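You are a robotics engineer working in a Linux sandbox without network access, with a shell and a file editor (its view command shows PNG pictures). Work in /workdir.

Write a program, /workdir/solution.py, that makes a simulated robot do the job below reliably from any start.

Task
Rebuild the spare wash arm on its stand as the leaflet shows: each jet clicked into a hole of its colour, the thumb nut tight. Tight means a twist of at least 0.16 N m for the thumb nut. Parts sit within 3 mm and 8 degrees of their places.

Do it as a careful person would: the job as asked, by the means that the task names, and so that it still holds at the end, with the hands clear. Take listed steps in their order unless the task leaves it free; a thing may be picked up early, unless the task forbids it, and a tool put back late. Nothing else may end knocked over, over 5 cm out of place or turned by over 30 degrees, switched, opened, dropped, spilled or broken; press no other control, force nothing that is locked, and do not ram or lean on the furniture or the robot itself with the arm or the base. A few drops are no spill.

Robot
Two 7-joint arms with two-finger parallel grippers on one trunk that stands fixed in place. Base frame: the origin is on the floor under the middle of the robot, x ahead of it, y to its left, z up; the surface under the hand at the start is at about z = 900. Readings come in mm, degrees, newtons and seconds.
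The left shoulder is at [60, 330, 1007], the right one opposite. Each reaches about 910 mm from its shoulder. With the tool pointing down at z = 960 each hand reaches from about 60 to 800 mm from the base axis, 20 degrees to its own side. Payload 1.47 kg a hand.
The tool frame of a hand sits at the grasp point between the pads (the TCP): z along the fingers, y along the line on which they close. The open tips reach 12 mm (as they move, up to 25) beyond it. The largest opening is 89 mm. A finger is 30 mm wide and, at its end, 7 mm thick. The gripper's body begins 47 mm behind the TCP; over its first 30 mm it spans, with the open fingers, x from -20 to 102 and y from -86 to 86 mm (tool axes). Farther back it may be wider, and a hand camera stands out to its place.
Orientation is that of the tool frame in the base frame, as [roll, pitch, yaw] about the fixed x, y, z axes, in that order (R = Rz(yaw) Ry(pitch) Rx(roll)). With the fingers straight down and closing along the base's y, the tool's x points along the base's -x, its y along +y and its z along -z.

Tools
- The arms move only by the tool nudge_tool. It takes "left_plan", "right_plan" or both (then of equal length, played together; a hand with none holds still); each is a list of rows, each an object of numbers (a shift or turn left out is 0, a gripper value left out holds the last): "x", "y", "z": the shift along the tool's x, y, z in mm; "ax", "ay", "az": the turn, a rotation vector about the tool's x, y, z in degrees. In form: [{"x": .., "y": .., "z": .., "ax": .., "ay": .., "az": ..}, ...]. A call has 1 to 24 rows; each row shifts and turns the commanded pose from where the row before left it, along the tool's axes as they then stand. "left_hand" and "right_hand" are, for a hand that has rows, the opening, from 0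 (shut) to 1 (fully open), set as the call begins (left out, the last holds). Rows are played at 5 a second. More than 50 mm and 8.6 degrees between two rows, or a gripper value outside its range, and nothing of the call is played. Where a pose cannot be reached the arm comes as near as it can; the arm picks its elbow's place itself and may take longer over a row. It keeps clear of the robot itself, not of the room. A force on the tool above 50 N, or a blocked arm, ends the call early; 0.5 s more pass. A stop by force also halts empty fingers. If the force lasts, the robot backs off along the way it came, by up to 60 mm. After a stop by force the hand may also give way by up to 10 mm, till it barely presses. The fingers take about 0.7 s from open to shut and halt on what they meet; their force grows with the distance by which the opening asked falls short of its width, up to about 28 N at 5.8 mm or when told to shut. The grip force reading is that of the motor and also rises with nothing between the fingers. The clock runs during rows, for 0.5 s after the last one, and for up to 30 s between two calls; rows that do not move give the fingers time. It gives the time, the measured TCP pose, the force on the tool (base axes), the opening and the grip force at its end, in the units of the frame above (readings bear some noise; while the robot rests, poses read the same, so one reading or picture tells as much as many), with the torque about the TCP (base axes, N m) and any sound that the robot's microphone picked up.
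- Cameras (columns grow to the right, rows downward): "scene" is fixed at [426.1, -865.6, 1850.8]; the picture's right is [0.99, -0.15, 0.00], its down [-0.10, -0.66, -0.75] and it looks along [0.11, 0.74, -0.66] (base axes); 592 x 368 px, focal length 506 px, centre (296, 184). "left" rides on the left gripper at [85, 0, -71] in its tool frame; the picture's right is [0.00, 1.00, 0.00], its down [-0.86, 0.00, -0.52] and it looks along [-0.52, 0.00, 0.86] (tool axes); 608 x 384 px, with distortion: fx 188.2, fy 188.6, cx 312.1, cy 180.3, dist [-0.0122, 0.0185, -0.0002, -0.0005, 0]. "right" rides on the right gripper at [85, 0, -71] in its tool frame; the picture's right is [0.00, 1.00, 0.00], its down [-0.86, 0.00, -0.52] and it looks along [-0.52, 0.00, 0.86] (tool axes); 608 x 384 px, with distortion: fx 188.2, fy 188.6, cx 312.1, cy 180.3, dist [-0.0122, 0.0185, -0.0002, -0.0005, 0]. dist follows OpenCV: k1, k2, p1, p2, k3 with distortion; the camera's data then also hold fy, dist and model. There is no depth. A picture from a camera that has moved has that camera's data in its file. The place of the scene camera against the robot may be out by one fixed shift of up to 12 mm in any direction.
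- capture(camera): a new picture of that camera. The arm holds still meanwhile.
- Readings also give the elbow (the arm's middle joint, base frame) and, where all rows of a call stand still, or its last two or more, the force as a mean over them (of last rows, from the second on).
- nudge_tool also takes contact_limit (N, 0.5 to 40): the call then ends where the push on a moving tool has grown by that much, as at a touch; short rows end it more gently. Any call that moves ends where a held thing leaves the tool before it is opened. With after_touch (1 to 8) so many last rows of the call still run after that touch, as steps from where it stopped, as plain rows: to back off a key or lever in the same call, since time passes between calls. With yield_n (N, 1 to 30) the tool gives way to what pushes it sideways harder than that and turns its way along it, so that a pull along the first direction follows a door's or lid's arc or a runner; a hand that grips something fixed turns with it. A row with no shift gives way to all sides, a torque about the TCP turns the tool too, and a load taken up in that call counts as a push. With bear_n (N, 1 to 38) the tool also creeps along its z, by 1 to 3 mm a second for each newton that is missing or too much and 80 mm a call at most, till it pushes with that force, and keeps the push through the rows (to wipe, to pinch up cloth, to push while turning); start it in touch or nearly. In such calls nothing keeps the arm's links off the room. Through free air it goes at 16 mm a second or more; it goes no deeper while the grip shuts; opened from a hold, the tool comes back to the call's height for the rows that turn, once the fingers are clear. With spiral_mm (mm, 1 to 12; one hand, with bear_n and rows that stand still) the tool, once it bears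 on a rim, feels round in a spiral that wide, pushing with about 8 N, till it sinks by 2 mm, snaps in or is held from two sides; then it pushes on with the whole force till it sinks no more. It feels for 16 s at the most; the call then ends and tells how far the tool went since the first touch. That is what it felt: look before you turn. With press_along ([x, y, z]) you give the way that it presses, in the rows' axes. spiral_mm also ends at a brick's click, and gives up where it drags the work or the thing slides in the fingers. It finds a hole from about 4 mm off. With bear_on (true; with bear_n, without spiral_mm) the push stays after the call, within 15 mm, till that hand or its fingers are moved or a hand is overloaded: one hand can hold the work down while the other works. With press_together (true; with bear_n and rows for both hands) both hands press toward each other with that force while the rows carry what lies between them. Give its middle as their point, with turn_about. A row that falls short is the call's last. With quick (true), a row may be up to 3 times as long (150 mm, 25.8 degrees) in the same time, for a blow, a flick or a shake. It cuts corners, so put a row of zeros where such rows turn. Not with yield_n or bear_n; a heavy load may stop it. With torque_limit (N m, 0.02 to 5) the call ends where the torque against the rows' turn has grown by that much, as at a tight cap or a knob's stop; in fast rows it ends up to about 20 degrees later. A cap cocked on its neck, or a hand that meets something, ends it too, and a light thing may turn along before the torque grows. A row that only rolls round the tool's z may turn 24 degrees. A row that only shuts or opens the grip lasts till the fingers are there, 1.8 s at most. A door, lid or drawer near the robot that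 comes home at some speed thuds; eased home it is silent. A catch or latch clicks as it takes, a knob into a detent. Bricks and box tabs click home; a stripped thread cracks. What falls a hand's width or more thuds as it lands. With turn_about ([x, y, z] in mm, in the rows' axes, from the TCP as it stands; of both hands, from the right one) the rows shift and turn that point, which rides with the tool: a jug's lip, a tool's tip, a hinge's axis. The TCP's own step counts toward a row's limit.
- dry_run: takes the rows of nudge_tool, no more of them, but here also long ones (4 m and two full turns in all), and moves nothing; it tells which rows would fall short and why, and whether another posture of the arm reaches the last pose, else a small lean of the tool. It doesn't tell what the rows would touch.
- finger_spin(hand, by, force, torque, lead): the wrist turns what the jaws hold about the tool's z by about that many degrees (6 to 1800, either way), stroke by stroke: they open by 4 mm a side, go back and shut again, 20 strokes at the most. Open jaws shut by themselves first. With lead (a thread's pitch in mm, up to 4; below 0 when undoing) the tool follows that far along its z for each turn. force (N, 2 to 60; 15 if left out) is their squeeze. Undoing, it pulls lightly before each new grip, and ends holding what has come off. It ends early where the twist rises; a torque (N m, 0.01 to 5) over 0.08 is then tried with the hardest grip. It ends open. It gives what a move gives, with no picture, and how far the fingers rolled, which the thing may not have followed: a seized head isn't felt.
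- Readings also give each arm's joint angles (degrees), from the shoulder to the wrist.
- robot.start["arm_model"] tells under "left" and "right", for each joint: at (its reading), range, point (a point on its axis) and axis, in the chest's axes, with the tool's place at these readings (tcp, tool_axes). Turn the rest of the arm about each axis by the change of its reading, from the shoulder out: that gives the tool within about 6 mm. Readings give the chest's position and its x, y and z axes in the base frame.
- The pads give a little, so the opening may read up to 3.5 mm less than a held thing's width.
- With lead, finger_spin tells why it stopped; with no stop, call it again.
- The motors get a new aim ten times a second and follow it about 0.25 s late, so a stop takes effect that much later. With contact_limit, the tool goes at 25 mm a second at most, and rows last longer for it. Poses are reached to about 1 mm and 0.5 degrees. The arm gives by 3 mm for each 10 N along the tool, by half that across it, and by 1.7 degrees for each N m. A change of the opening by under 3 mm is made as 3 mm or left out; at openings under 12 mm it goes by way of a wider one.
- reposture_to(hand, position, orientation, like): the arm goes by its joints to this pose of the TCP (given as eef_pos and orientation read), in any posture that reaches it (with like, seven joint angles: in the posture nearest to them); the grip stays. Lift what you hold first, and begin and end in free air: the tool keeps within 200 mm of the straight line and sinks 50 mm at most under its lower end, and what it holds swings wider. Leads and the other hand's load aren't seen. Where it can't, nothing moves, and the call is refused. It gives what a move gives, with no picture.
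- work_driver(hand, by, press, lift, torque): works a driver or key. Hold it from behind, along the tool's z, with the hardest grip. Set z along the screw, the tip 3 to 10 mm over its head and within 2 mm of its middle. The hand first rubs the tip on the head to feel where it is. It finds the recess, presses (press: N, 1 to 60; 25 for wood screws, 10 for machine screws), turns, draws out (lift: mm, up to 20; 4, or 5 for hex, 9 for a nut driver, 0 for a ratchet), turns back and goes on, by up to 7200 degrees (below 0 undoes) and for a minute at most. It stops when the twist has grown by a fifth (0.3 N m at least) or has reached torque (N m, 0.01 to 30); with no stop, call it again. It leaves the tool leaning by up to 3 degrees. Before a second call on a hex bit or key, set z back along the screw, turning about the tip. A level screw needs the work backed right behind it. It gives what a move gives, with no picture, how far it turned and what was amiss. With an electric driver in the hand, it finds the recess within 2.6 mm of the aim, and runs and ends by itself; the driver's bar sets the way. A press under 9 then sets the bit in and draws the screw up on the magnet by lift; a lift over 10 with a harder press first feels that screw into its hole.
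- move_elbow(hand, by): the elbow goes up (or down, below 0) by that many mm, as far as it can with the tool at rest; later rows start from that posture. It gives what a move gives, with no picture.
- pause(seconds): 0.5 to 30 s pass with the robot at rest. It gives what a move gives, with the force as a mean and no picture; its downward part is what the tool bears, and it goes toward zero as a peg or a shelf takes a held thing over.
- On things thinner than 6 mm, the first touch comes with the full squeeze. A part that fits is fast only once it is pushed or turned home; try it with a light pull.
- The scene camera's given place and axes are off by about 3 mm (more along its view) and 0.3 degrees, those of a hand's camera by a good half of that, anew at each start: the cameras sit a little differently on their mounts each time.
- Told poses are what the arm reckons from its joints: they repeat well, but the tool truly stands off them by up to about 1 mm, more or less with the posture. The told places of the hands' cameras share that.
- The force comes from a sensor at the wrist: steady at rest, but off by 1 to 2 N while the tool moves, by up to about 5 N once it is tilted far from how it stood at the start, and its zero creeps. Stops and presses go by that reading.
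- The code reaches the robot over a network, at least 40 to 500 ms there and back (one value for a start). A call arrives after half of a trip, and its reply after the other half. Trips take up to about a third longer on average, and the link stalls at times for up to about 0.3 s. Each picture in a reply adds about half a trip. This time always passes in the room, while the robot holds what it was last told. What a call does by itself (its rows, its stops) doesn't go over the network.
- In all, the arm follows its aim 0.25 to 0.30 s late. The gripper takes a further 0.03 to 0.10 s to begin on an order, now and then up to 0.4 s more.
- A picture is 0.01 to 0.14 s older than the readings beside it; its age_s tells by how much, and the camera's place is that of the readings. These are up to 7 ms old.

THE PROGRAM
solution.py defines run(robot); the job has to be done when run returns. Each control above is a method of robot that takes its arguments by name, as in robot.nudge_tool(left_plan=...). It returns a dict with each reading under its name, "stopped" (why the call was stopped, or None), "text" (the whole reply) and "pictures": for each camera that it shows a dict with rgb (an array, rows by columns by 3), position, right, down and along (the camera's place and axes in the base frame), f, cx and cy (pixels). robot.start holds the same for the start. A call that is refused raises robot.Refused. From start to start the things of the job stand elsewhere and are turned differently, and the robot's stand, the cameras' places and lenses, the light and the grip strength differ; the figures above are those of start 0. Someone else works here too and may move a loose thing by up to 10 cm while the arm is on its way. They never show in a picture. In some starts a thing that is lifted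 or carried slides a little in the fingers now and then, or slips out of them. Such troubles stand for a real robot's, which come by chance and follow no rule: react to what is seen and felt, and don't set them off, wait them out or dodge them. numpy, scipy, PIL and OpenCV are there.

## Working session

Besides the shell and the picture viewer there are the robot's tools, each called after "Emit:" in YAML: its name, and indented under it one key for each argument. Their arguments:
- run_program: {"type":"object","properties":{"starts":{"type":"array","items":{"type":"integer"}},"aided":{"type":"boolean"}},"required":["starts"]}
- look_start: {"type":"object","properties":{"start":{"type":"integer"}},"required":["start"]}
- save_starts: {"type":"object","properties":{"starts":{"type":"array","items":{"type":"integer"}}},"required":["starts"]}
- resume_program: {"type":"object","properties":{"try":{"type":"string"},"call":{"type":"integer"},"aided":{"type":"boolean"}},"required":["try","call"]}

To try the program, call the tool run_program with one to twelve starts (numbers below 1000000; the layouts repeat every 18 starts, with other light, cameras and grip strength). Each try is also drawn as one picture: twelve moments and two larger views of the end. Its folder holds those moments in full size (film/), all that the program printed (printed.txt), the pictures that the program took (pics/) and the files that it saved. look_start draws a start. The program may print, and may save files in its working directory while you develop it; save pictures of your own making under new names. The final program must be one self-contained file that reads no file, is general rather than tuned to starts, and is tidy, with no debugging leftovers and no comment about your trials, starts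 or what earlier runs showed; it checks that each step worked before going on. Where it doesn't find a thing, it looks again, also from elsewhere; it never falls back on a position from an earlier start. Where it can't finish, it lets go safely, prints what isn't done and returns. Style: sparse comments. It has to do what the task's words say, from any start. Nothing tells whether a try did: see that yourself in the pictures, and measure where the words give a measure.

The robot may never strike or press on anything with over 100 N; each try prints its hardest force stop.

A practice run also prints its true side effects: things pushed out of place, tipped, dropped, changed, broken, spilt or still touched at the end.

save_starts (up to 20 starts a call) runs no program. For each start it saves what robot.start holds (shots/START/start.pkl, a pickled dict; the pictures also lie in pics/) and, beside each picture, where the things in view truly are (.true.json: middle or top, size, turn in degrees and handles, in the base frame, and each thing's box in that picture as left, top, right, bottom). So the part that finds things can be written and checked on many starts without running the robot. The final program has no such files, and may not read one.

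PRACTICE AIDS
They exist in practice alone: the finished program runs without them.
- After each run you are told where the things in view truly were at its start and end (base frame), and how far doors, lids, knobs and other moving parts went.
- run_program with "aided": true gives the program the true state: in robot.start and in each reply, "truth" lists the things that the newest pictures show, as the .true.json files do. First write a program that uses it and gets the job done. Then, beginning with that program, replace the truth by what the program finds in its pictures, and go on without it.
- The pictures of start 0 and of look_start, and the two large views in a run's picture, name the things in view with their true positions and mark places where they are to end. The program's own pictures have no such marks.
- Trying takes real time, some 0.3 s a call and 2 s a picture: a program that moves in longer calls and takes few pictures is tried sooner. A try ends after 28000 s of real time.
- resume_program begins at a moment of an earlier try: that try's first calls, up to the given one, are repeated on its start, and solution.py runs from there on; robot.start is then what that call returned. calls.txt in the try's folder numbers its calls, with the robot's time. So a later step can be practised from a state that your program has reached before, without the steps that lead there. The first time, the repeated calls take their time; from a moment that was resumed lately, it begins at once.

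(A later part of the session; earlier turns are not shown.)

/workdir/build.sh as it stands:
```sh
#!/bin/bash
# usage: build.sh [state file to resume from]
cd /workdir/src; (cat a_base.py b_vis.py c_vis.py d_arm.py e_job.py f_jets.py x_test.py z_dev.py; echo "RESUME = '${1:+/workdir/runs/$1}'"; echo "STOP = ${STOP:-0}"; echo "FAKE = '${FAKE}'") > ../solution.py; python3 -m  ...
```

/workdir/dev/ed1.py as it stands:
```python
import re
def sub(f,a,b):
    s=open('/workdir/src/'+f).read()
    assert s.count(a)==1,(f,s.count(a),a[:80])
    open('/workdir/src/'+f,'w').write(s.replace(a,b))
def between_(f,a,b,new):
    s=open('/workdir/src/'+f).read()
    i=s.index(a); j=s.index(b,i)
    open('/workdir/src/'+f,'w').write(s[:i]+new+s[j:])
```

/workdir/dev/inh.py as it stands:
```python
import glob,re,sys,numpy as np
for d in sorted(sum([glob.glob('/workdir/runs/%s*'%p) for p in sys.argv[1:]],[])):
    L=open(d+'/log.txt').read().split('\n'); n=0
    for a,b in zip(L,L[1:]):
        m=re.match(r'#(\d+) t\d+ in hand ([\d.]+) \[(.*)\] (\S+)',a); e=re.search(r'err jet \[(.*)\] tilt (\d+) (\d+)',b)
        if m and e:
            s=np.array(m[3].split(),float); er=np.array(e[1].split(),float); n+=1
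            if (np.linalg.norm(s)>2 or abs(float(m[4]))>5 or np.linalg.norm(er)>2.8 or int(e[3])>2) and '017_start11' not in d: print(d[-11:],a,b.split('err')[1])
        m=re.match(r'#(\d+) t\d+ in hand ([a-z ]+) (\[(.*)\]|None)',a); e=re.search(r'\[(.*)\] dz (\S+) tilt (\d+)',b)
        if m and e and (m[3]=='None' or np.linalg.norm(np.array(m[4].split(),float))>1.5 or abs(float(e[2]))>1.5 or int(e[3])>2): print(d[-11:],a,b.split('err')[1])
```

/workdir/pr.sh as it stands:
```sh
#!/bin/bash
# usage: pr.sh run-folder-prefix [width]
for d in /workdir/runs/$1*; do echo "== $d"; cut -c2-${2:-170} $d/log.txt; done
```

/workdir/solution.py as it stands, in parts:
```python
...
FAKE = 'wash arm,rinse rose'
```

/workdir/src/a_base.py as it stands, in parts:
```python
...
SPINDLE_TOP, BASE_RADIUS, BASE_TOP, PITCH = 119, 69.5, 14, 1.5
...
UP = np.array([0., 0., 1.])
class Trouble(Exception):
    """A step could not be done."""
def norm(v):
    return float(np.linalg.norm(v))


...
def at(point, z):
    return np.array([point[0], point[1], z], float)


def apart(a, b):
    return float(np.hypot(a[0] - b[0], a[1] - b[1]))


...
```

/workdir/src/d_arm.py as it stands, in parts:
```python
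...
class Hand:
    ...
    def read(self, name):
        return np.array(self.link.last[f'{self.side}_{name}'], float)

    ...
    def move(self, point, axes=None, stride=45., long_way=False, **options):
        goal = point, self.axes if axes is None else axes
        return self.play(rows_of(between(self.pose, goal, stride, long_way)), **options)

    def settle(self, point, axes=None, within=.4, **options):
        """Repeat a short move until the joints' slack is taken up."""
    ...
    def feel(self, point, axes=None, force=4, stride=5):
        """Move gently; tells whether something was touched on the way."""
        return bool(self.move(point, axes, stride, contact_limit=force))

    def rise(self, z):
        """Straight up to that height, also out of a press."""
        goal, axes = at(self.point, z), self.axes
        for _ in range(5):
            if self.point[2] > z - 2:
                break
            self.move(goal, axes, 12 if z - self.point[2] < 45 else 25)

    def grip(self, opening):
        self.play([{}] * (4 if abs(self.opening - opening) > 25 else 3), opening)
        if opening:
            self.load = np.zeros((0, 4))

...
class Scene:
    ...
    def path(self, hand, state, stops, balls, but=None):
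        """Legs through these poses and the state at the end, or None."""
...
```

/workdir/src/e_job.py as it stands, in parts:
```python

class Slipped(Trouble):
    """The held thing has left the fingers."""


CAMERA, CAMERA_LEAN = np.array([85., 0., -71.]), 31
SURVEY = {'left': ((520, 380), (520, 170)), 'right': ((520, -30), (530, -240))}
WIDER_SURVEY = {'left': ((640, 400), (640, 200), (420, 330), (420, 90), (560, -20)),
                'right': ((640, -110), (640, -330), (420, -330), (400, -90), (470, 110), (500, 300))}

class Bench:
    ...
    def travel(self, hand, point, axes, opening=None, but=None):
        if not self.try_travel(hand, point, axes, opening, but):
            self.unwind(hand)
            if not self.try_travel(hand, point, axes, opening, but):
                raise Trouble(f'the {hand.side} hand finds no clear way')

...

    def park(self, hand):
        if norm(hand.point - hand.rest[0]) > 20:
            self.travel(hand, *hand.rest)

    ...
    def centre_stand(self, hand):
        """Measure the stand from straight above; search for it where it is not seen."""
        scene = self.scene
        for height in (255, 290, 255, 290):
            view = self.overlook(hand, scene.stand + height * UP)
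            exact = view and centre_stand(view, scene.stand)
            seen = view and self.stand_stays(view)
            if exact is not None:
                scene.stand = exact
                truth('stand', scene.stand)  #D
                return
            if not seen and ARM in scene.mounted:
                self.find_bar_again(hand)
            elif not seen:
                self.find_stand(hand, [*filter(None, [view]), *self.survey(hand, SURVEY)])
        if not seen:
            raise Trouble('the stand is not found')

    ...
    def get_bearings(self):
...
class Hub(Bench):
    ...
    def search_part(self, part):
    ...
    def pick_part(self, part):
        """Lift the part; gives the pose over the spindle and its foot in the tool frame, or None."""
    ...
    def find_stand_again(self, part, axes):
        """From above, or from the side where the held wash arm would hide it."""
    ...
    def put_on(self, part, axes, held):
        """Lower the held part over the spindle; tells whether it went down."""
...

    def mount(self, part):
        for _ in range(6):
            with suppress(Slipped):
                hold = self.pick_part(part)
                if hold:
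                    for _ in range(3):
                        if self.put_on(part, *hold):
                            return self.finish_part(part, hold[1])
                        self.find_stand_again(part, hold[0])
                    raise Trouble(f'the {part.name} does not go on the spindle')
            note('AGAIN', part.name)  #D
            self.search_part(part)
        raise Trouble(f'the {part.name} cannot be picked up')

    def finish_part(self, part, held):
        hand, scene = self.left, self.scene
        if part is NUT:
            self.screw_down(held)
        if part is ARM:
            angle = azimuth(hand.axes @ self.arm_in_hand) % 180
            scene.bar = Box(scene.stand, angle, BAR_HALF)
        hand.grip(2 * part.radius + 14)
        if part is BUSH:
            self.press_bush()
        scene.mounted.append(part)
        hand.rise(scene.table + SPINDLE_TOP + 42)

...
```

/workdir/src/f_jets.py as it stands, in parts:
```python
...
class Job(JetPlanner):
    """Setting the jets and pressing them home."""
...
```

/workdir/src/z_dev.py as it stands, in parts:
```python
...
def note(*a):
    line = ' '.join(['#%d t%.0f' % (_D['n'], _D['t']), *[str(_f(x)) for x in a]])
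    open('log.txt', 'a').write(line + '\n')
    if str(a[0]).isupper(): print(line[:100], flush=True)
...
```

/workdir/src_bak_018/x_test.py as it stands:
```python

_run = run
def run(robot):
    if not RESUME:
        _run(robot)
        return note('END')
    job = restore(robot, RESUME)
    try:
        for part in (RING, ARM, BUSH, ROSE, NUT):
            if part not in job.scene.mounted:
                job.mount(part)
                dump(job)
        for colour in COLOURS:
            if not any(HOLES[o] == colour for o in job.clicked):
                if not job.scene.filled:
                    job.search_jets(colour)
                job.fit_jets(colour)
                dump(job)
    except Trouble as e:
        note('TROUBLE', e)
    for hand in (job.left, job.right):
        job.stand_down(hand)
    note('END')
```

```bash
cd /workdir && ./pr.sh 026 | grep -vE "err (hub|thumb|rinse|bearing|spare)|fix|jets|plan|nudge_tool|in hand|bear "
```

```text
== /workdir/runs/026_start108
45 t93 stays 0.74
45 t93    err stand [-0.9 0.8]
57 t108 stays 0.57
64 t115 lowered bearing ring True 103.0 [ 1.6 -0.7 -0.8]
69 t122 spindle [ 1.9 -1.7 2.1] [-0.9 0.6 0.9]
75 t128 spindle [0.1 0. 0. ] [0.4 1.8 1.5]
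79 t134 lowered bearing ring False 50.2 [ 0. -0.7 0. ]
84 t139 spindle [ 0.3 -0.1 0. ] [-0.3 0. -0.1]
88 t144 spindle [-0.9 -0.9 0.2] [0. 0. 0.4]
93 t150 FAKE wash arm [635.1 64.3 899.9]
103 t163 stays 0.01
112 t170 stand again [ 7.8 42.4 0. ]
115 t173 stays 0.3
119 t182 lowered wash arm True 51.9 [ 0.1 -0.3 -2.2]
124 t189 spindle [ 2. -3.6 0.7] [-2.9 3.6 0.3]
130 t197 spindle [-5.1 -3.1 0.6] [3. 1.5 0.1]
146 t218 stays 0.54
149 t222 lowered hub bush True 103.79 [-0.5 0.3 -0.2]
154 t228 spindle [ 1. -0.3 -0.5] [-2.6 0.7 -0.5]
160 t235 spindle [-0.4 -0.9 -0.2] [0.6 3. 0.5]
167 t243 lowered hub bush True 75.79 [-0.3 0.2 0.2]
186 t270 bush top -0.08
187 t271 FAKE rinse rose [642.9 143.2 899.9]
199 t288 stays 0.08
203 t292 stays 0.11
206 t295 bar 6.66 [0.5 0.5 0. ] 119.86 0.0
209 t299 stays 0.65
212 t301 stays 0.61
212 t301    err stand [0.6 1. ]
216 t305 stays 0.61
222 t312 lowered rinse rose True 102.62 [-0.9 -0.3 -0.9]
227 t318 spindle [ 1.5 -0.7 -0.4] [-1.3 0.2 0.3]
231 t324 spindle [-1.5 -2.9 -0.1] [-0.1 0.8 0.3]
239 t331 lowered rinse rose True 90.12 [-0.4 0.2 0.2]
243 t338 END
== /workdir/runs/026_start111
45 t95 stays 0.79
45 t95    err stand [-1.6 0.6]
57 t111 stays 0.45
61 t116 lowered bearing ring True 102.7 [ 1.  0. -0.8]
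66 t122 spindle [ 3. -1.4 -0.7] [ 0.2 0.3 -0.2]
71 t129 spindle [-0.7 -1.2 0.1] [ 1.1 2.3 -0.2]
79 t136 lowered bearing ring True 103.0 [-0.2 0.3 -0.5]
80 t144 spiral 41.78 [ 1. -0.3 41.8]
82 t146 lowered bearing ring False 50.2 [ 1. -0.3 -1.4]
87 t152 spindle [ 1.1 -0.5 0.3] [0.1 0. 0. ]
91 t157 spindle [ 0. -0.1 -0.1] [ 0.4 0.3 -0.3]
94 t160 FAKE wash arm [677.5 -27.3 900.2]
110 t179 stays 0.11
119 t187 stand again [-35.  0.5  0. ]
122 t191 stays 0.53
130 t203 lowered wash arm True 51.2 [ 0.2 0.1 -2.8]
135 t210 spindle [ 2. -6.9 0.6] [-0.2 1.3 -0.3]
142 t220 spindle [-6. -2.2 -0.6] [3.2 0.3 0.4]
164 t246 stays 0.55
172 t255 lowered hub bush True 75.1 [-0.2 0. -1.6]
192 t286 bush top 0.14
193 t287 FAKE rinse rose [615.6  9.4 900.2]
206 t306 stays 0.26
210 t311 stays 0.04
213 t313 bar 6.45 [0.4 0.4 0. ] 107.62 0.0
216 t317 stays 0.67
216 t317    err stand [-1.9 0.3]
219 t320 stays 0.58
223 t326 lowered rinse rose True 91.8 [ 1.1 0.2 -1.6]
227 t333 END
== /workdir/runs/026_start119
45 t99 stays 0.76
45 t99    err stand [-0.8 0.2]
59 t120 stays 0.61
64 t127 lowered bearing ring True 103.3 [ 0.  0. -0.2]
69 t134 spindle [ 2.1 -2.9 0.8] [ 0.4 0.6 -1.2]
76 t144 spindle [-1.4 -1.7 -0.1] [ 0.8 1.8 -0.3]
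79 t149 lowered bearing ring False 49.6 [0. 0. 0.2]
84 t155 spindle [ 0.2 0. -0.5] [-0.5 0.5 0.4]
89 t162 spindle [-0.1 0.1 0.1] [0.6 1.1 0.2]
93 t168 FAKE wash arm [529.2  3.4 899.8]
104 t184 stays 0.14
113 t194 stand again [42.3 -1.8 0. ]
116 t197 stays 0.61
124 t212 lowered wash arm True 52.01 [ 0.3 -0.6 -2. ]
129 t220 spindle [ 1.6 -2.2 0.6] [-3.2 4.8 0. ]
135 t230 spindle [-5.8 -3. -0.4] [2.3 1.2 0.7]
152 t255 stays 0.57
155 t261 lowered hub bush True 74.7 [ 0.1 -0.6 -1.5]
174 t293 bush top 0.09
175 t295 FAKE rinse rose [592.7 27.5 899.8]
193 t321 stays 0.09
197 t326 stays 0.09
200 t330 bar 6.61 [-0.6 0.1 0. ] 120.42 0.0
203 t334 stays 0.67
203 t334    err stand [-1. -0.5]
206 t338 stays 0.59
214 t349 lowered rinse rose True 103.8 [ 1.4 -0.5 0.6]
219 t355 spindle [ 2.5 -1.4 0.8] [ 0.2 -0.5 0.5]
224 t363 spindle [-0.6 0.  0.6] [1.3 2.5 0.2]
227 t369 lowered rinse rose True 90.0 [0.7 0. 0.6]
231 t378 END
== /workdir/runs/026_start120
45 t87 stays 0.0
54 t97 stays 0.78
54 t97    err stand [-1.2 -1.1]
66 t114 stays 0.53
71 t120 lowered bearing ring True 102.9 [ 0.9 -0.5 0.5]
76 t126 spindle [ 2.6 -1.6 1.2] [-0.1 0.2 -0.5]
81 t133 spindle [ 0. -1.1 -0.1] [ 1.1 2.1 -0.4]
83 t136 lowered bearing ring False 49.9 [-0.1 0.3 -0.2]
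88 t142 spindle [ 0.9 -0.1 0. ] [ 0.  0. -0.5]
92 t147 spindle [0.1 0. 0.2] [0.7 0.9 0. ]
95 t150 FAKE wash arm [692.2 34. 900. ]
106 t165 stays 0.03
115 t172 stand again [-39.1  0.5  0. ]
118 t176 stays 0.38
126 t187 lowered wash arm True 51.69 [ 0. -0.1 -2.6]
131 t196 spindle [ 1.4 -7.4 -0.4] [ 0.4 1.8 -0.5]
137 t204 spindle [-5. -1.2 0.3] [4.2 0.2 0.3]
152 t224 stays 0.61
160 t233 lowered hub bush True 104.49 [ 0.1 -0.9 1.2]
165 t239 spindle [ 0.9 -1.  0.9] [ 0.  0. -0.3]
171 t246 spindle [-1.5 -3.3 -0.8] [ 0.1 -0.1 0. ]
174 t249 lowered hub bush True 101.1 [ 0. -0.1 -1.2]
175 t258 spiral 71.49 [-0. -1.4 71.5]
176 t260 lowered hub bush True 71.49 [ 0.8 -0.4 0.4]
195 t287 bush top -0.62
196 t288 FAKE rinse rose [609.2 26.2 900. ]
207 t303 stays 0.17
211 t307 stays 0.08
214 t309 bar 6.08 [0.1 0. 0. ] 98.36 0.0
217 t313 stays 0.66
217 t313    err stand [-3.8 -1.1]
220 t316 stays 0.63
228 t324 lowered rinse rose True 118.52 [-0.3 0.2 0.4]
229 t329 spiral 89.91 [ 2.6 -0.7 89.9]
230 t330 lowered rinse rose True 89.81 [0.2 0. 0.3]
234 t338 END
== /workdir/runs/026_start121
44 t100 stays 0.74
44 t100    err stand [-0.6 1. ]
57 t119 stays 0.54
64 t128 lowered bearing ring True 102.9 [ 0.5 -0.8 -0.1]
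69 t135 spindle [ 2.6 -1.6 0. ] [-0.6 0.8 -0.1]
75 t143 spindle [-0.8 -1.9 -0.2] [0.6 1.9 0.2]
78 t146 lowered bearing ring True 103.3 [ 0. -0.9 -0.4]
79 t152 spiral 44.4 [ 1.7 -0.2 44.4]
81 t154 lowered bearing ring False 49.9 [ 0.5 -0.1 -0.4]
86 t160 spindle [0.3 0.1 0. ] [-0.8 0.5 -0.3]
90 t166 spindle [-0.1 0.  0. ] [ 0.4 1. -0.4]
94 t171 FAKE wash arm [596.3 48.3 900.2]
108 t190 stays 0.18
117 t200 stand again [ 40.3 -21.4  0. ]
120 t203 stays 0.53
120 t203 unwind left [ 536.9  27.2 1076. ] [ 8.7 20.2 31.  76. -10.1 86.2 -71.1]
122 t208 unwound [ -2.3 -30.6 13.8 123.8  8.8 71.3 -6.2]
122 t208 TROUBLE the left hand finds no clear way
127 t222 END
== /workdir/runs/026_start122
45 t103 stays 0.75
45 t103    err stand [-1.  0.5]
57 t121 stays 0.6
60 t126 lowered bearing ring True 116.9 [ 1.8 -0.6 -1. ]
61 t132 spiral 46.0 [ 1.9 -0.5 46. ]
63 t134 lowered bearing ring False 49.9 [ 0.3 0.1 -0.3]
68 t141 spindle [ 0.5 -0.1 0.4] [-0.7 -0.1 0.4]
74 t149 spindle [-0.5 -0.8 0. ] [0.2 0.4 0. ]
78 t155 FAKE wash arm [626.7 -7.7 900. ]
88 t170 stays 0.08
97 t181 stand again [-32.7 28.1  0. ]
100 t185 stays 0.53
104 t195 lowered wash arm True 51.9 [ 0.3 0.2 -1.2]
109 t204 spindle [ 2. -2.6 0.5] [-2.9 4.9 0. ]
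114 t213 spindle [-5. -3.2 -0.1] [3.4 1.6 0.2]
137 t246 stays 0.61
145 t256 lowered hub bush True 117.0 [ 0.3 0.1 -0.2]
146 t262 spiral 75.7 [-0.9 0.3 75.7]
147 t263 lowered hub bush True 73.7 [ 0.6 -0.2 -2.8]
164 t293 bush top -0.11
165 t295 FAKE rinse rose [636. -10.6 900. ]
182 t323 stays 0.14
186 t328 stays 0.05
189 t332 bar 6.74 [1. 0.4 0. ] 119.82 0.0
192 t337 stays 0.67
192 t337    err stand [-0.5 1.6]
195 t341 stays 0.63
203 t353 lowered rinse rose True 90.0 [ 0.3 -0.5 0.7]
207 t360 END
```

```bash
cd /workdir && python3 - <<'EOF'
exec(open('dev/ed1.py').read())
sub('e_job.py', '''class Slipped(Trouble):
    """The held thing has left the fingers."""

''', '''class Slipped(Trouble):
    """The held thing has left the fingers."""


class NoWay(Trouble):
    """A pose cannot be reached by any clear path."""

''')
sub('e_job.py', "raise Trouble(f'the {hand.side} hand finds no clear way')", "raise NoWay(f'the {hand.side} hand finds no clear way')")
sub('e_job.py', '''    def park(self, hand):
''', '''    def put_back(self, hand):
        """Set the held thing down where it was taken."""
        point, axes = hand.origin
        self.travel(hand, point + 40 * UP, axes)
        hand.settle(point + 36 * UP, axes, contact_limit=4)
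        hand.feel(at(point, self.scene.table + 10), axes)
        hand.grip(hand.opening + 14)
        hand.rise(point[2] + 40)

    def park(self, hand):
''')
between_('e_job.py', '    def mount(self, part):', '    def finish_part(', '''    def bring_part(self, part, axes, held):
        """Put the held part on the spindle, or else back; tells whether it is on."""
        with suppress(NoWay):
            for _ in range(2):
                if self.put_on(part, axes, held):
                    return True
                self.find_stand_again(part, axes)
        self.put_back(self.left)
        return False

    def mount(self, part):
        for _ in range(6):
            with suppress(Slipped):
                hold = self.pick_part(part)
                if hold and self.bring_part(part, *hold):
                    return self.finish_part(part, hold[1])
            note('AGAIN', part.name)  #D
            self.search_part(part)
        raise Trouble(f'the {part.name} cannot be brought onto the spindle')

''')
between_('f_jets.py', '''        scene = self.scene
        if len(hand.load):
            point, axes = hand.origin''', '''        if norm(hand.point - hand.rest[0]) > 20:
            hand.rise(scene.table + 170)''', '''        scene = self.scene
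        on_spindle = apart(hand.point, scene.stand) < 30 and hand.point[2] < scene.table + SPINDLE_TOP + 22
        if len(hand.load) and not on_spindle:
            try:
                self.put_back(hand)
            except Trouble:
                hand.feel(at(hand.point, scene.table + 10))
        if len(hand.load):
            hand.grip(hand.opening + 12)
''')
EOF
sed -n '/def stand_down/,$p' src/f_jets.py
```

```text
    def stand_down(self, hand):
        """Put back what the hand holds, let go and withdraw."""
        scene = self.scene
        on_spindle = apart(hand.point, scene.stand) < 30 and hand.point[2] < scene.table + SPINDLE_TOP + 22
        if len(hand.load) and not on_spindle:
            try:
                self.put_back(hand)
            except Trouble:
                hand.feel(at(hand.point, scene.table + 10))
        if len(hand.load):
            hand.grip(hand.opening + 12)
        if norm(hand.point - hand.rest[0]) > 20:
            hand.rise(scene.table + 170)
            self.park(hand)


def run(robot):
    job = Job(robot)
    try:
        job.rebuild()
    except (Trouble, robot.Refused) as trouble:
        print(f'Stopped, as {trouble}. Not done: {", ".join(job.left_to_do())}.')
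    for hand in (job.left, job.right):
        try:
            job.stand_down(hand)
        except (Trouble, robot.Refused) as trouble:
            print(f'The {hand.side} hand is not parked: {trouble}.')
```

```bash
cd /workdir && grep -lE "SLIPPED|left the|slip" runs/*/log.txt | head -20; grep -hE "SLIPPED|left the|slip|thud" runs/01[2-8]*/log.txt | cut -c1-220 | head -20; python3 dev/inh.py 017 | head -20; python3 dev/inh.py 018 | head
```

```text
runs/016_start1/log.txt
runs/016_start2/log.txt
runs/017_start11/log.txt
runs/017_start8/log.txt
runs/018_start11/log.txt
runs/018_start40/log.txt
#136 t218    > nudge_tool stopped in row 7 (left hand): the held thing left the tool; the commanded pose is now the measured one []
#160 t292    > nudge_tool stopped in row 6 (left hand): the held thing left the tool; the commanded pose is now the measured one []
#126 t234    > nudge_tool stopped in row 7 (left hand): the held thing left the tool; the commanded pose is now the measured one []
#77 t139    > nudge_tool stopped in row 3 (left hand): the held thing left the tool; the commanded pose is now the measured one []
#77 t139 SLIPPED wash arm
#148 t240    > nudge_tool stopped in row 8 (left hand): the held thing left the tool; the commanded pose is now the measured one []
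#600 t964    > nudge_tool stopped in row 3 (right hand): the held thing left the tool; the commanded pose is now the measured one []
#600 t964 SLIPPED a part slipped out of the fingers
#142 t217    > nudge_tool stopped in row 8 (left hand): the held thing left the tool; the commanded pose is now the measured one []
017_start13 #91 t173 in hand wash arm None  spare wash [0.1 0.8] dz 0.0 tilt 0
017_start13 #333 t638 in hand 0.81 [-0.2 -0.3 0.3] 0.99  jet [-0.1 0.6 1.7] tilt 1 4
017_start14 #83 t151 in hand wash arm [ 0.1 -0.3 0. ]  spare wash [ 0.6 -0.2] dz 1.8 tilt 0
017_start20 #76 t157 in hand wash arm [ 0.2 -0.9 0. ]  spare wash [ 0.4 -0.6] dz 1.89 tilt 0
017_start21 #78 t145 in hand wash arm [ 0. -0.2 0. ]  spare wash [ 0.2 -0.5] dz 1.9 tilt 1
017_start23 #436 t686 in hand 0.92 [0.3 0.3 0.3] -0.12  jet [ 1.3 -0.7 0.2] tilt 1 4
017_start25 #77 t138 in hand wash arm [-0. -0. 0.]  spare wash [ 0.1 -0.3] dz 1.8 tilt 1
/017_start6 #82 t149 in hand wash arm [ 0.4 -1.  0. ]  spare wash [ 0.5 -1.2] dz 1.99 tilt 1
/017_start8 #93 t162 in hand wash arm [ 1.9 -3. -5. ]  spare wash [ 2.1 -2.8] dz 2.5 tilt 0
018_start16 #89 t166 in hand wash arm [ 0.4 -0.5 -1. ]  spare wash [-0.1 -0.8] dz 1.7 tilt 1
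018_start40 #527 t859 in hand 0.74 [-4.1 -0.6 -1.1] 0  jet [-0.4 0.6 -1.5] tilt 2 2
018_start45 #57 t108 in hand bearing ring [-1.2 0.3 2. ]  bearing ring [1.7 0. ] dz 0.2 tilt 1
/018_start8 #88 t149 in hand wash arm [ 0.3 -1.2 0. ]  spare wash [ 0.6 -0.6] dz 1.6 tilt 0
```

```bash
cd /workdir && for r in 016_start1 017_start11 017_start8 018_start11 018_start40; do echo == $r; grep -B4 -A5 "left the tool" runs/$r/log.txt | cut -c1-150; done
```

```text
== 016_start1
#118 t190    > nudge_tool stopped in row 3 (left hand): it sank and bears again, or is held from two sides; the commanded pose is now the measured []
#118 t190 spiral 74.11 [ 0.5 -0.9 74.1]
#119 t191 lowered hub bush 74.1 [ 0.6 -1.2 0.1]
#135 t216 bear [30.] [37.4] [16.5] [[-5.  3.6]]
#136 t218    > nudge_tool stopped in row 7 (left hand): the held thing left the tool; the commanded pose is now the measured one []
#136 t218 bush top -0.02
#137 t219 plan rinse rose -59.63 10 -23.7
#141 t224    err rinse rose [ 0.2 -0.3]
#153 t241 in hand rinse rose [-0.2 0.2 0. ]
#153 t241    err rinse rose [0.2 0.4] dz -0.1 tilt 0
== 017_start11
#105 t199 in hand hub bush [-0.7 -0.2 0. ]
#105 t199    err hub bush [-0.3 -0.8] dz -0.2 tilt 0
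#108 t205 lowered hub bush True 75.2 [ 0.4 0.2 -0.4]
#125 t232 bear [31.4] [41.8] [17.5] [[-7.6 4.2]]
#126 t234    > nudge_tool stopped in row 7 (left hand): the held thing left the tool; the commanded pose is now the measured one []
#126 t234 bush top 0.18
#127 t236 plan rinse rose -38.85 10 -32.9
#131 t241    err rinse rose [ 0.5 -1.1]
#143 t258 stays 0.59
#143 t258 in hand rinse rose [-0.6 -0.1 0. ]
== 017_start8
#65 t121 lowered bearing ring False 49.3 [-0.2 -0.2 -0.6]
#66 t123 spindle True [-0.4 -0.4 0.3] [ 0.2 0.6 -0.5]
#69 t127 plan wash arm -90.32 0 -60.0
#73 t132    err spare wash [0.3 0. ]
#77 t139    > nudge_tool stopped in row 3 (left hand): the held thing left the tool; the commanded pose is now the measured one []
#77 t139 SLIPPED wash arm
#83 t146    err hub bush [2.1 0.7]
#83 t146    err thumb nut [0.9 1.5]
#83 t146    err rinse rose [1.9 1.3]
#83 t146 plan wash arm -84.93 0 -60.0
--
#121 t199 lowered hub bush True 78.0 [-0.1 -0.4 0.8]
#134 t218 bear [30.7] [25.7] [0.8] [[-6.8 1.7]]
#135 t220 bush top 20.09
#147 t238 bear [43.] [35.1] [0.7] [[-11.4  7. ]]
#148 t240    > nudge_tool stopped in row 8 (left hand): the held thing left the tool; the commanded pose is now the measured one []
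#148 t240 bush top 19.89
#150 t245 END
== 018_start11
#586 t943 grasp red [388.4 -29.1 908.6] 18 yaw 44.83 lean -10.0 80.0 [-5. -0. 20.2]
#589 t948 over jet 0.83 [0.5 0.7 0. ]
#589 t948    err jet [ 0.6 -0.6 -0.4] tilt 90 90
#598 t961 took False [0.2 0.1 1. ] 17.7 [-0.4 0.1 0.4]
#600 t964    > nudge_tool stopped in row 3 (right hand): the held thing left the tool; the commanded pose is now the measured one []
#600 t964 SLIPPED a part slipped out of the fingers
#603 t968 bar 5.5 [ 0.4 -0.2 0. ] 102.26 0.12
#609 t975 jets [rL rR]
#615 t984    err jet [-0.4 -0.9 -0.4] tilt 90 90
#615 t984 grasp red [414.4 -8.3 908.6] 18 yaw -133.42 lean -15.0 75.0 [-5.  0. 21.8]
== 018_start40
#120 t184 in hand hub bush [-0. -0.5 0. ]
#120 t184    err hub bush [ 0.8 -0.3] dz -1.0 tilt 0
#123 t190 lowered hub bush True 74.1 [ 0.7 0.2 -2.3]
#141 t215 bear [30.4] [43.4] [16.7] [[-6.2 3.8]]
#142 t217    > nudge_tool stopped in row 8 (left hand): the held thing left the tool; the commanded pose is now the measured one []
#142 t217 bush top -0.49
#143 t219 plan rinse rose -38.56 10 -32.97
#147 t224    err rinse rose [-0.3 0.2]
#155 t235 stays 0.63
#155 t235 in hand rinse rose [-0. -0.6 0. ]
```

```bash
cd /workdir && python3 - <<'EOF'
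exec(open('dev/ed1.py').read())
sub('x_test.py', '''        job = Job(robot)
        try:
            job.get_bearings()
''', '''        job = Job(robot)
        mode = int(abs(robot.start['left_eef_pos'][0]) * 10) % 2
        if 'back' in FAKE:
            real_put, real_pick, seen = job.put_on, job.pick_part, []
            def put_on(part, axes, held):
                if mode == 0 and part not in seen:
                    seen.append(part)
                    job.travel(job.left, job.scene.stand + [-100, 0, 200], axes)
                    note('FAKE no way', part.name)
                    raise NoWay('fake')
                return real_put(part, axes, held)
            def pick_part(part):
                hold = real_pick(part)
                if mode == 1 and hold and part not in seen:
                    seen.append(part)
                    note('FAKE slip', part.name)
                    job.left.move(job.left.point + [-15, -15, 10])
                    job.left.grip(job.left.opening + 14)
                    raise Slipped('fake')
                return hold
            job.put_on, job.pick_part = put_on, pick_part
        try:
            job.get_bearings()
''')
EOF
STOP=5 FAKE="back" ./build.sh
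```

```text
2224 ../solution.py
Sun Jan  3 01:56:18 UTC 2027
```

Emit:
run_program:
  starts: [121,123,124,125]
  aided: true

```text
start 121: the program ran to its end; ended at 776 s after 415 calls; force stops 0; side effects: none; picture: runs/027_start121/film.png
truly, at the start (base frame, mm): spindle stand middle [635.0, 24.0, 959.0], turned -86.0 degrees; bearing ring middle [595.0, 171.0, 906.0], turned -44.0 degrees; spare wash arm middle [476.0, 36.0, 913.0], turned -103.0 degrees; hub bush middle [679.0, 314.0, 920.0], turned -85.0 degrees; rinse rose middle [673.0, 392.0, 911.0], turned -85.0 degrees; thumb nut middle [583.0, 386.0, 913.0], turned -85.0 degrees; spray jet middle [608.0, -298.0, 921.0], turned -90.0 degrees; spray jet middle [646.0, -185.0, 909.0], turned 167.0 degrees; spray jet middle [671.0, -146.0, 909.0], turned -146.0 degrees; spray jet middle [653.0, -298.0, 921.0], turned -90.0 degrees; spray jet middle [698.0, -242.0, 921.0], turned -90.0 degrees; spray jet middle [563.0, -298.0, 921.0], turned -90.0 degrees; spray jet middle [698.0, -298.0, 921.0], turned -90.0 degrees; spray jet middle [607.0, -137.0, 909.0], turned -164.0 degrees; label drawer middle [351.0, -50.0, 771.0], slid to 0.0 (shut 0.0, open 240.0); hub parts tray middle [631.0, 350.0, 911.0], turned -85.0 degrees
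truly, at the end (base frame, mm): spindle stand middle [636.0, 24.0, 959.0], turned -86.0 degrees; spare wash arm middle [636.0, 25.0, 965.0], turned -60.0 degrees; rinse rose middle [635.0, 25.0, 997.0], turned -73.0 degrees; thumb nut middle [636.0, 25.0, 1014.0], turned -113.0 degrees; spray jet middle [608.0, -298.0, 921.0], turned -90.0 degrees; spray jet middle [646.0, -185.0, 909.0], turned 167.0 degrees; spray jet middle [671.0, -146.0, 909.0], turned -146.0 degrees; spray jet middle [653.0, -298.0, 921.0], turned -90.0 degrees; spray jet middle [698.0, -242.0, 921.0], turned -90.0 degrees; spray jet middle [563.0, -298.0, 921.0], turned -90.0 degrees; spray jet middle [698.0, -298.0, 921.0], turned -90.0 degrees; spray jet middle [607.0, -137.0, 909.0], turned -164.0 degrees; hub parts tray middle [631.0, 350.0, 911.0], turned -85.0 degrees; jet tray middle [630.0, -270.0, 910.0], turned -90.0 degrees
truly, parts that move: label drawer slides from 0 (shut) to 240 (open) mm: 0 at the start, 0 to 0 on the way, 0 at the end
#66 t129 AGAIN bearing ring
#130 t226 AGAIN wash arm
#189 t322 AGAIN hub bush
#256 t430 AGAIN rinse rose
#302 t504 AGAIN thumb nut
#415 t776 END

start 123: the program ran to its end; ended at 620 s after 380 calls; force stops 0; side effects: none; picture: runs/027_start123/film.png
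truly, at the start (base frame, mm): spindle stand middle [640.0, 119.0, 959.0], turned -3.0 degrees; bearing ring middle [605.0, 353.0, 910.0], turned -94.0 degrees; spare wash arm middle [474.0, 135.0, 913.0], turned -90.0 degrees; hub bush middle [695.0, 347.0, 920.0], turned -94.0 degrees; rinse rose middle [700.0, 425.0, 911.0], turned -94.0 degrees; thumb nut middle [610.0, 433.0, 913.0], turned -94.0 degrees; spray jet middle [608.0, -248.0, 920.0], turned -90.0 degrees; spray jet middle [616.0, -124.0, 909.0], turned -4.0 degrees; spray jet middle [572.0, -91.0, 909.0], turned 77.0 degrees; spray jet middle [653.0, -248.0, 920.0], turned -90.0 degrees; spray jet middle [698.0, -192.0, 920.0], turned -90.0 degrees; spray jet middle [563.0, -248.0, 920.0], turned -90.0 degrees; spray jet middle [698.0, -248.0, 920.0], turned -90.0 degrees; spray jet middle [523.0, -187.0, 909.0], turned -89.0 degrees; jet tray middle [630.0, -220.0, 910.0], turned -90.0 degrees
truly, at the end (base frame, mm): spindle stand middle [640.0, 119.0, 959.0], turned -3.0 degrees; spare wash arm middle [640.0, 119.0, 965.0], turned -74.0 degrees; rinse rose middle [640.0, 119.0, 997.0], turned -154.0 degrees; thumb nut middle [639.0, 119.0, 1014.0], turned -41.0 degrees; spray jet middle [608.0, -248.0, 920.0], turned -90.0 degrees; spray jet middle [616.0, -124.0, 909.0], turned -4.0 degrees; spray jet middle [572.0, -91.0, 909.0], turned 77.0 degrees; spray jet middle [653.0, -248.0, 920.0], turned -90.0 degrees; spray jet middle [698.0, -192.0, 920.0], turned -90.0 degrees; spray jet middle [563.0, -248.0, 920.0], turned -90.0 degrees; spray jet middle [698.0, -248.0, 920.0], turned -90.0 degrees; spray jet middle [523.0, -187.0, 909.0], turned -89.0 degrees; hub parts tray middle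 [653.0, 390.0, 911.0], turned -94.0 degrees
#62 t124 AGAIN bearing ring
#135 t223 AGAIN wash arm
#198 t318 AGAIN hub bush
#259 t410 AGAIN rinse rose
#302 t472 AGAIN thumb nut
#380 t619 END

start 124: the program ran to its end; ended at 508 s after 324 calls; force stops 0; side effects: none; picture: runs/027_start124/film.png
truly, at the start (base frame, mm): spindle stand middle [594.0, 50.0, 959.0], turned -35.0 degrees; bearing ring middle [531.0, 338.0, 910.0], turned 155.0 degrees; spare wash arm middle [517.0, 224.0, 913.0], turned -10.0 degrees; hub bush middle [617.0, 363.0, 920.0], turned -86.0 degrees; rinse rose middle [611.0, 440.0, 911.0], turned -86.0 degrees; thumb nut middle [521.0, 436.0, 913.0], turned -86.0 degrees; spray jet middle [608.0, -248.0, 920.0], turned -90.0 degrees; spray jet middle [521.0, -135.0, 909.0], turned -59.0 degrees; spray jet middle [640.0, -80.0, 909.0], turned -33.0 degrees; spray jet middle [653.0, -248.0, 920.0], turned -90.0 degrees; spray jet middle [698.0, -192.0, 920.0], turned -90.0 degrees; spray jet middle [563.0, -248.0, 920.0], turned -90.0 degrees; spray jet middle [698.0, -248.0, 920.0], turned -90.0 degrees; spray jet middle [598.0, -123.0, 909.0], turned 71.0 degrees; jet tray middle [630.0, -220.0, 910.0], turned -90.0 degrees; label drawer middle [351.0, 0.0, 771.0], slid to 0.0 (shut 0.0, open 240.0)
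truly, at the end (base frame, mm): spindle stand middle [594.0, 50.0, 959.0], turned -35.0 degrees; spare wash arm middle [594.0, 50.0, 965.0], turned -61.0 degrees; rinse rose middle [594.0, 50.0, 997.0], turned -131.0 degrees; thumb nut middle [593.0, 50.0, 1014.0], turned -82.0 degrees; spray jet middle [608.0, -248.0, 920.0], turned -90.0 degrees; spray jet middle [521.0, -135.0, 909.0], turned -59.0 degrees; spray jet middle [640.0, -80.0, 909.0], turned -33.0 degrees; spray jet middle [653.0, -248.0, 920.0], turned -90.0 degrees; spray jet middle [698.0, -192.0, 920.0], turned -90.0 degrees; spray jet middle [563.0, -248.0, 920.0], turned -90.0 degrees; spray jet middle [698.0, -248.0, 920.0], turned -90.0 degrees; spray jet middle [598.0, -123.0, 909.0], turned 71.0 degrees; hub parts tray middle [569.0, 400.0, 911.0], turned -86.0 degrees
truly, parts that move: label drawer slides from 0 (shut) to 240 (open) mm: 0 at the start, 0 to 0 on the way, 0 at the end
#55 t106 AGAIN bearing ring
#114 t190 AGAIN wash arm
#163 t252 AGAIN hub bush
#217 t323 AGAIN rinse rose
#252 t375 AGAIN thumb nut
#324 t508 END

start 125: the program ran to its end; ended at 615 s after 410 calls; force stops 0; side effects: none; picture: runs/027_start125/film.png
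truly, at the start (base frame, mm): spindle stand middle [590.0, 30.0, 959.0], turned -90.0 degrees; bearing ring middle [562.0, 156.0, 906.0], turned -58.0 degrees; spare wash arm middle [450.0, 32.0, 913.0], turned -85.0 degrees; hub bush middle [666.0, 273.0, 920.0], turned -98.0 degrees; rinse rose middle [678.0, 350.0, 911.0], turned -98.0 degrees; thumb nut middle [589.0, 365.0, 913.0], turned -98.0 degrees; spray jet middle [558.0, -298.0, 921.0], turned -90.0 degrees; spray jet middle [530.0, -149.0, 909.0], turned -170.0 degrees; spray jet middle [570.0, -175.0, 909.0], turned -86.0 degrees; spray jet middle [603.0, -298.0, 921.0], turned -90.0 degrees; spray jet middle [648.0, -242.0, 921.0], turned -90.0 degrees; spray jet middle [513.0, -298.0, 921.0], turned -90.0 degrees; spray jet middle [648.0, -298.0, 921.0], turned -90.0 degrees; spray jet middle [489.0, -190.0, 909.0], turned 47.0 degrees; jet tray middle [580.0, -270.0, 910.0], turned -90.0 degrees; hub parts tray middle [628.0, 319.0, 911.0], turned -98.0 degrees
truly, at the end (base frame, mm): spindle stand middle [590.0, 30.0, 959.0], turned -90.0 degrees; spare wash arm middle [591.0, 31.0, 965.0], turned -66.0 degrees; rinse rose middle [590.0, 31.0, 997.0], turned -73.0 degrees; thumb nut middle [590.0, 31.0, 1014.0], turned -109.0 degrees; spray jet middle [558.0, -298.0, 921.0], turned -90.0 degrees; spray jet middle [530.0, -149.0, 909.0], turned -170.0 degrees; spray jet middle [570.0, -175.0, 909.0], turned -86.0 degrees; spray jet middle [603.0, -298.0, 921.0], turned -90.0 degrees; spray jet middle [648.0, -242.0, 921.0], turned -90.0 degrees; spray jet middle [513.0, -298.0, 921.0], turned -90.0 degrees; spray jet middle [648.0, -298.0, 921.0], turned -90.0 degrees; spray jet middle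 [489.0, -190.0, 909.0], turned 47.0 degrees; jet tray middle [580.0, -270.0, 910.0], turned -90.0 degrees; hub parts tray middle [628.0, 319.0, 911.0], turned -98.0 degrees
#64 t115 AGAIN bearing ring
#141 t217 AGAIN wash arm
#200 t301 AGAIN hub bush
#268 t392 AGAIN rinse rose
#331 t474 AGAIN thumb nut
#410 t615 END
```

```bash
cd /workdir && for d in runs/027*; do echo == $d; grep -E "FAKE|missed|unwind|fell short|thud|bush top|twist 0.[3-9]|twist 0.2[7-9]" $d/log.txt | cut -c1-100 | tr '\n' ';'; echo; done
```

```text
== runs/027_start121
#56 t115 FAKE no way bearing ring;#124 t216 FAKE no way wash arm;#179 t307 FAKE no way hub bush;#235 t393 bush top 0.1;#245 t409 unwind left [674.3 390.9 967.7] [-37.7 28.1 37.8 87.5 -11.3 62.7 -39.3];#248 t416 FAKE no way rinse rose;#297 t494 FAKE no way thumb nut;#410 t766 twist 0.27;
== runs/027_start123
#54 t112 FAKE no way bearing ring;#125 t211 FAKE no way wash arm;#190 t305 FAKE no way hub bush;#240 t380 bush top -0.01;#251 t398 FAKE no way rinse rose;#295 t461 FAKE no way thumb nut;#376 t612 twist 0.27;
== runs/027_start124
#53 t104 FAKE slip bearing ring;#112 t187 FAKE slip wash arm;#161 t250 FAKE slip hub bush;#206 t309 bush top -0.01;#215 t321 FAKE slip rinse rose;#250 t372 FAKE slip thumb nut;#320 t500 twist 0.28;
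== runs/027_start125
#54 t102 FAKE no way bearing ring;#131 t205 FAKE no way wash arm;#195 t292 FAKE no way hub bush;#244 t360 bush top -0.12;#258 t378 FAKE no way rinse rose;#324 t464 FAKE no way thumb nut;#406 t608 twist 0.29;
```

```bash
cd /workdir && ./build.sh && tail -3 solution.py
```

```text
2224 ../solution.py
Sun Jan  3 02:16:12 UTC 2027
RESUME = ''
STOP = 0
FAKE = ''
```

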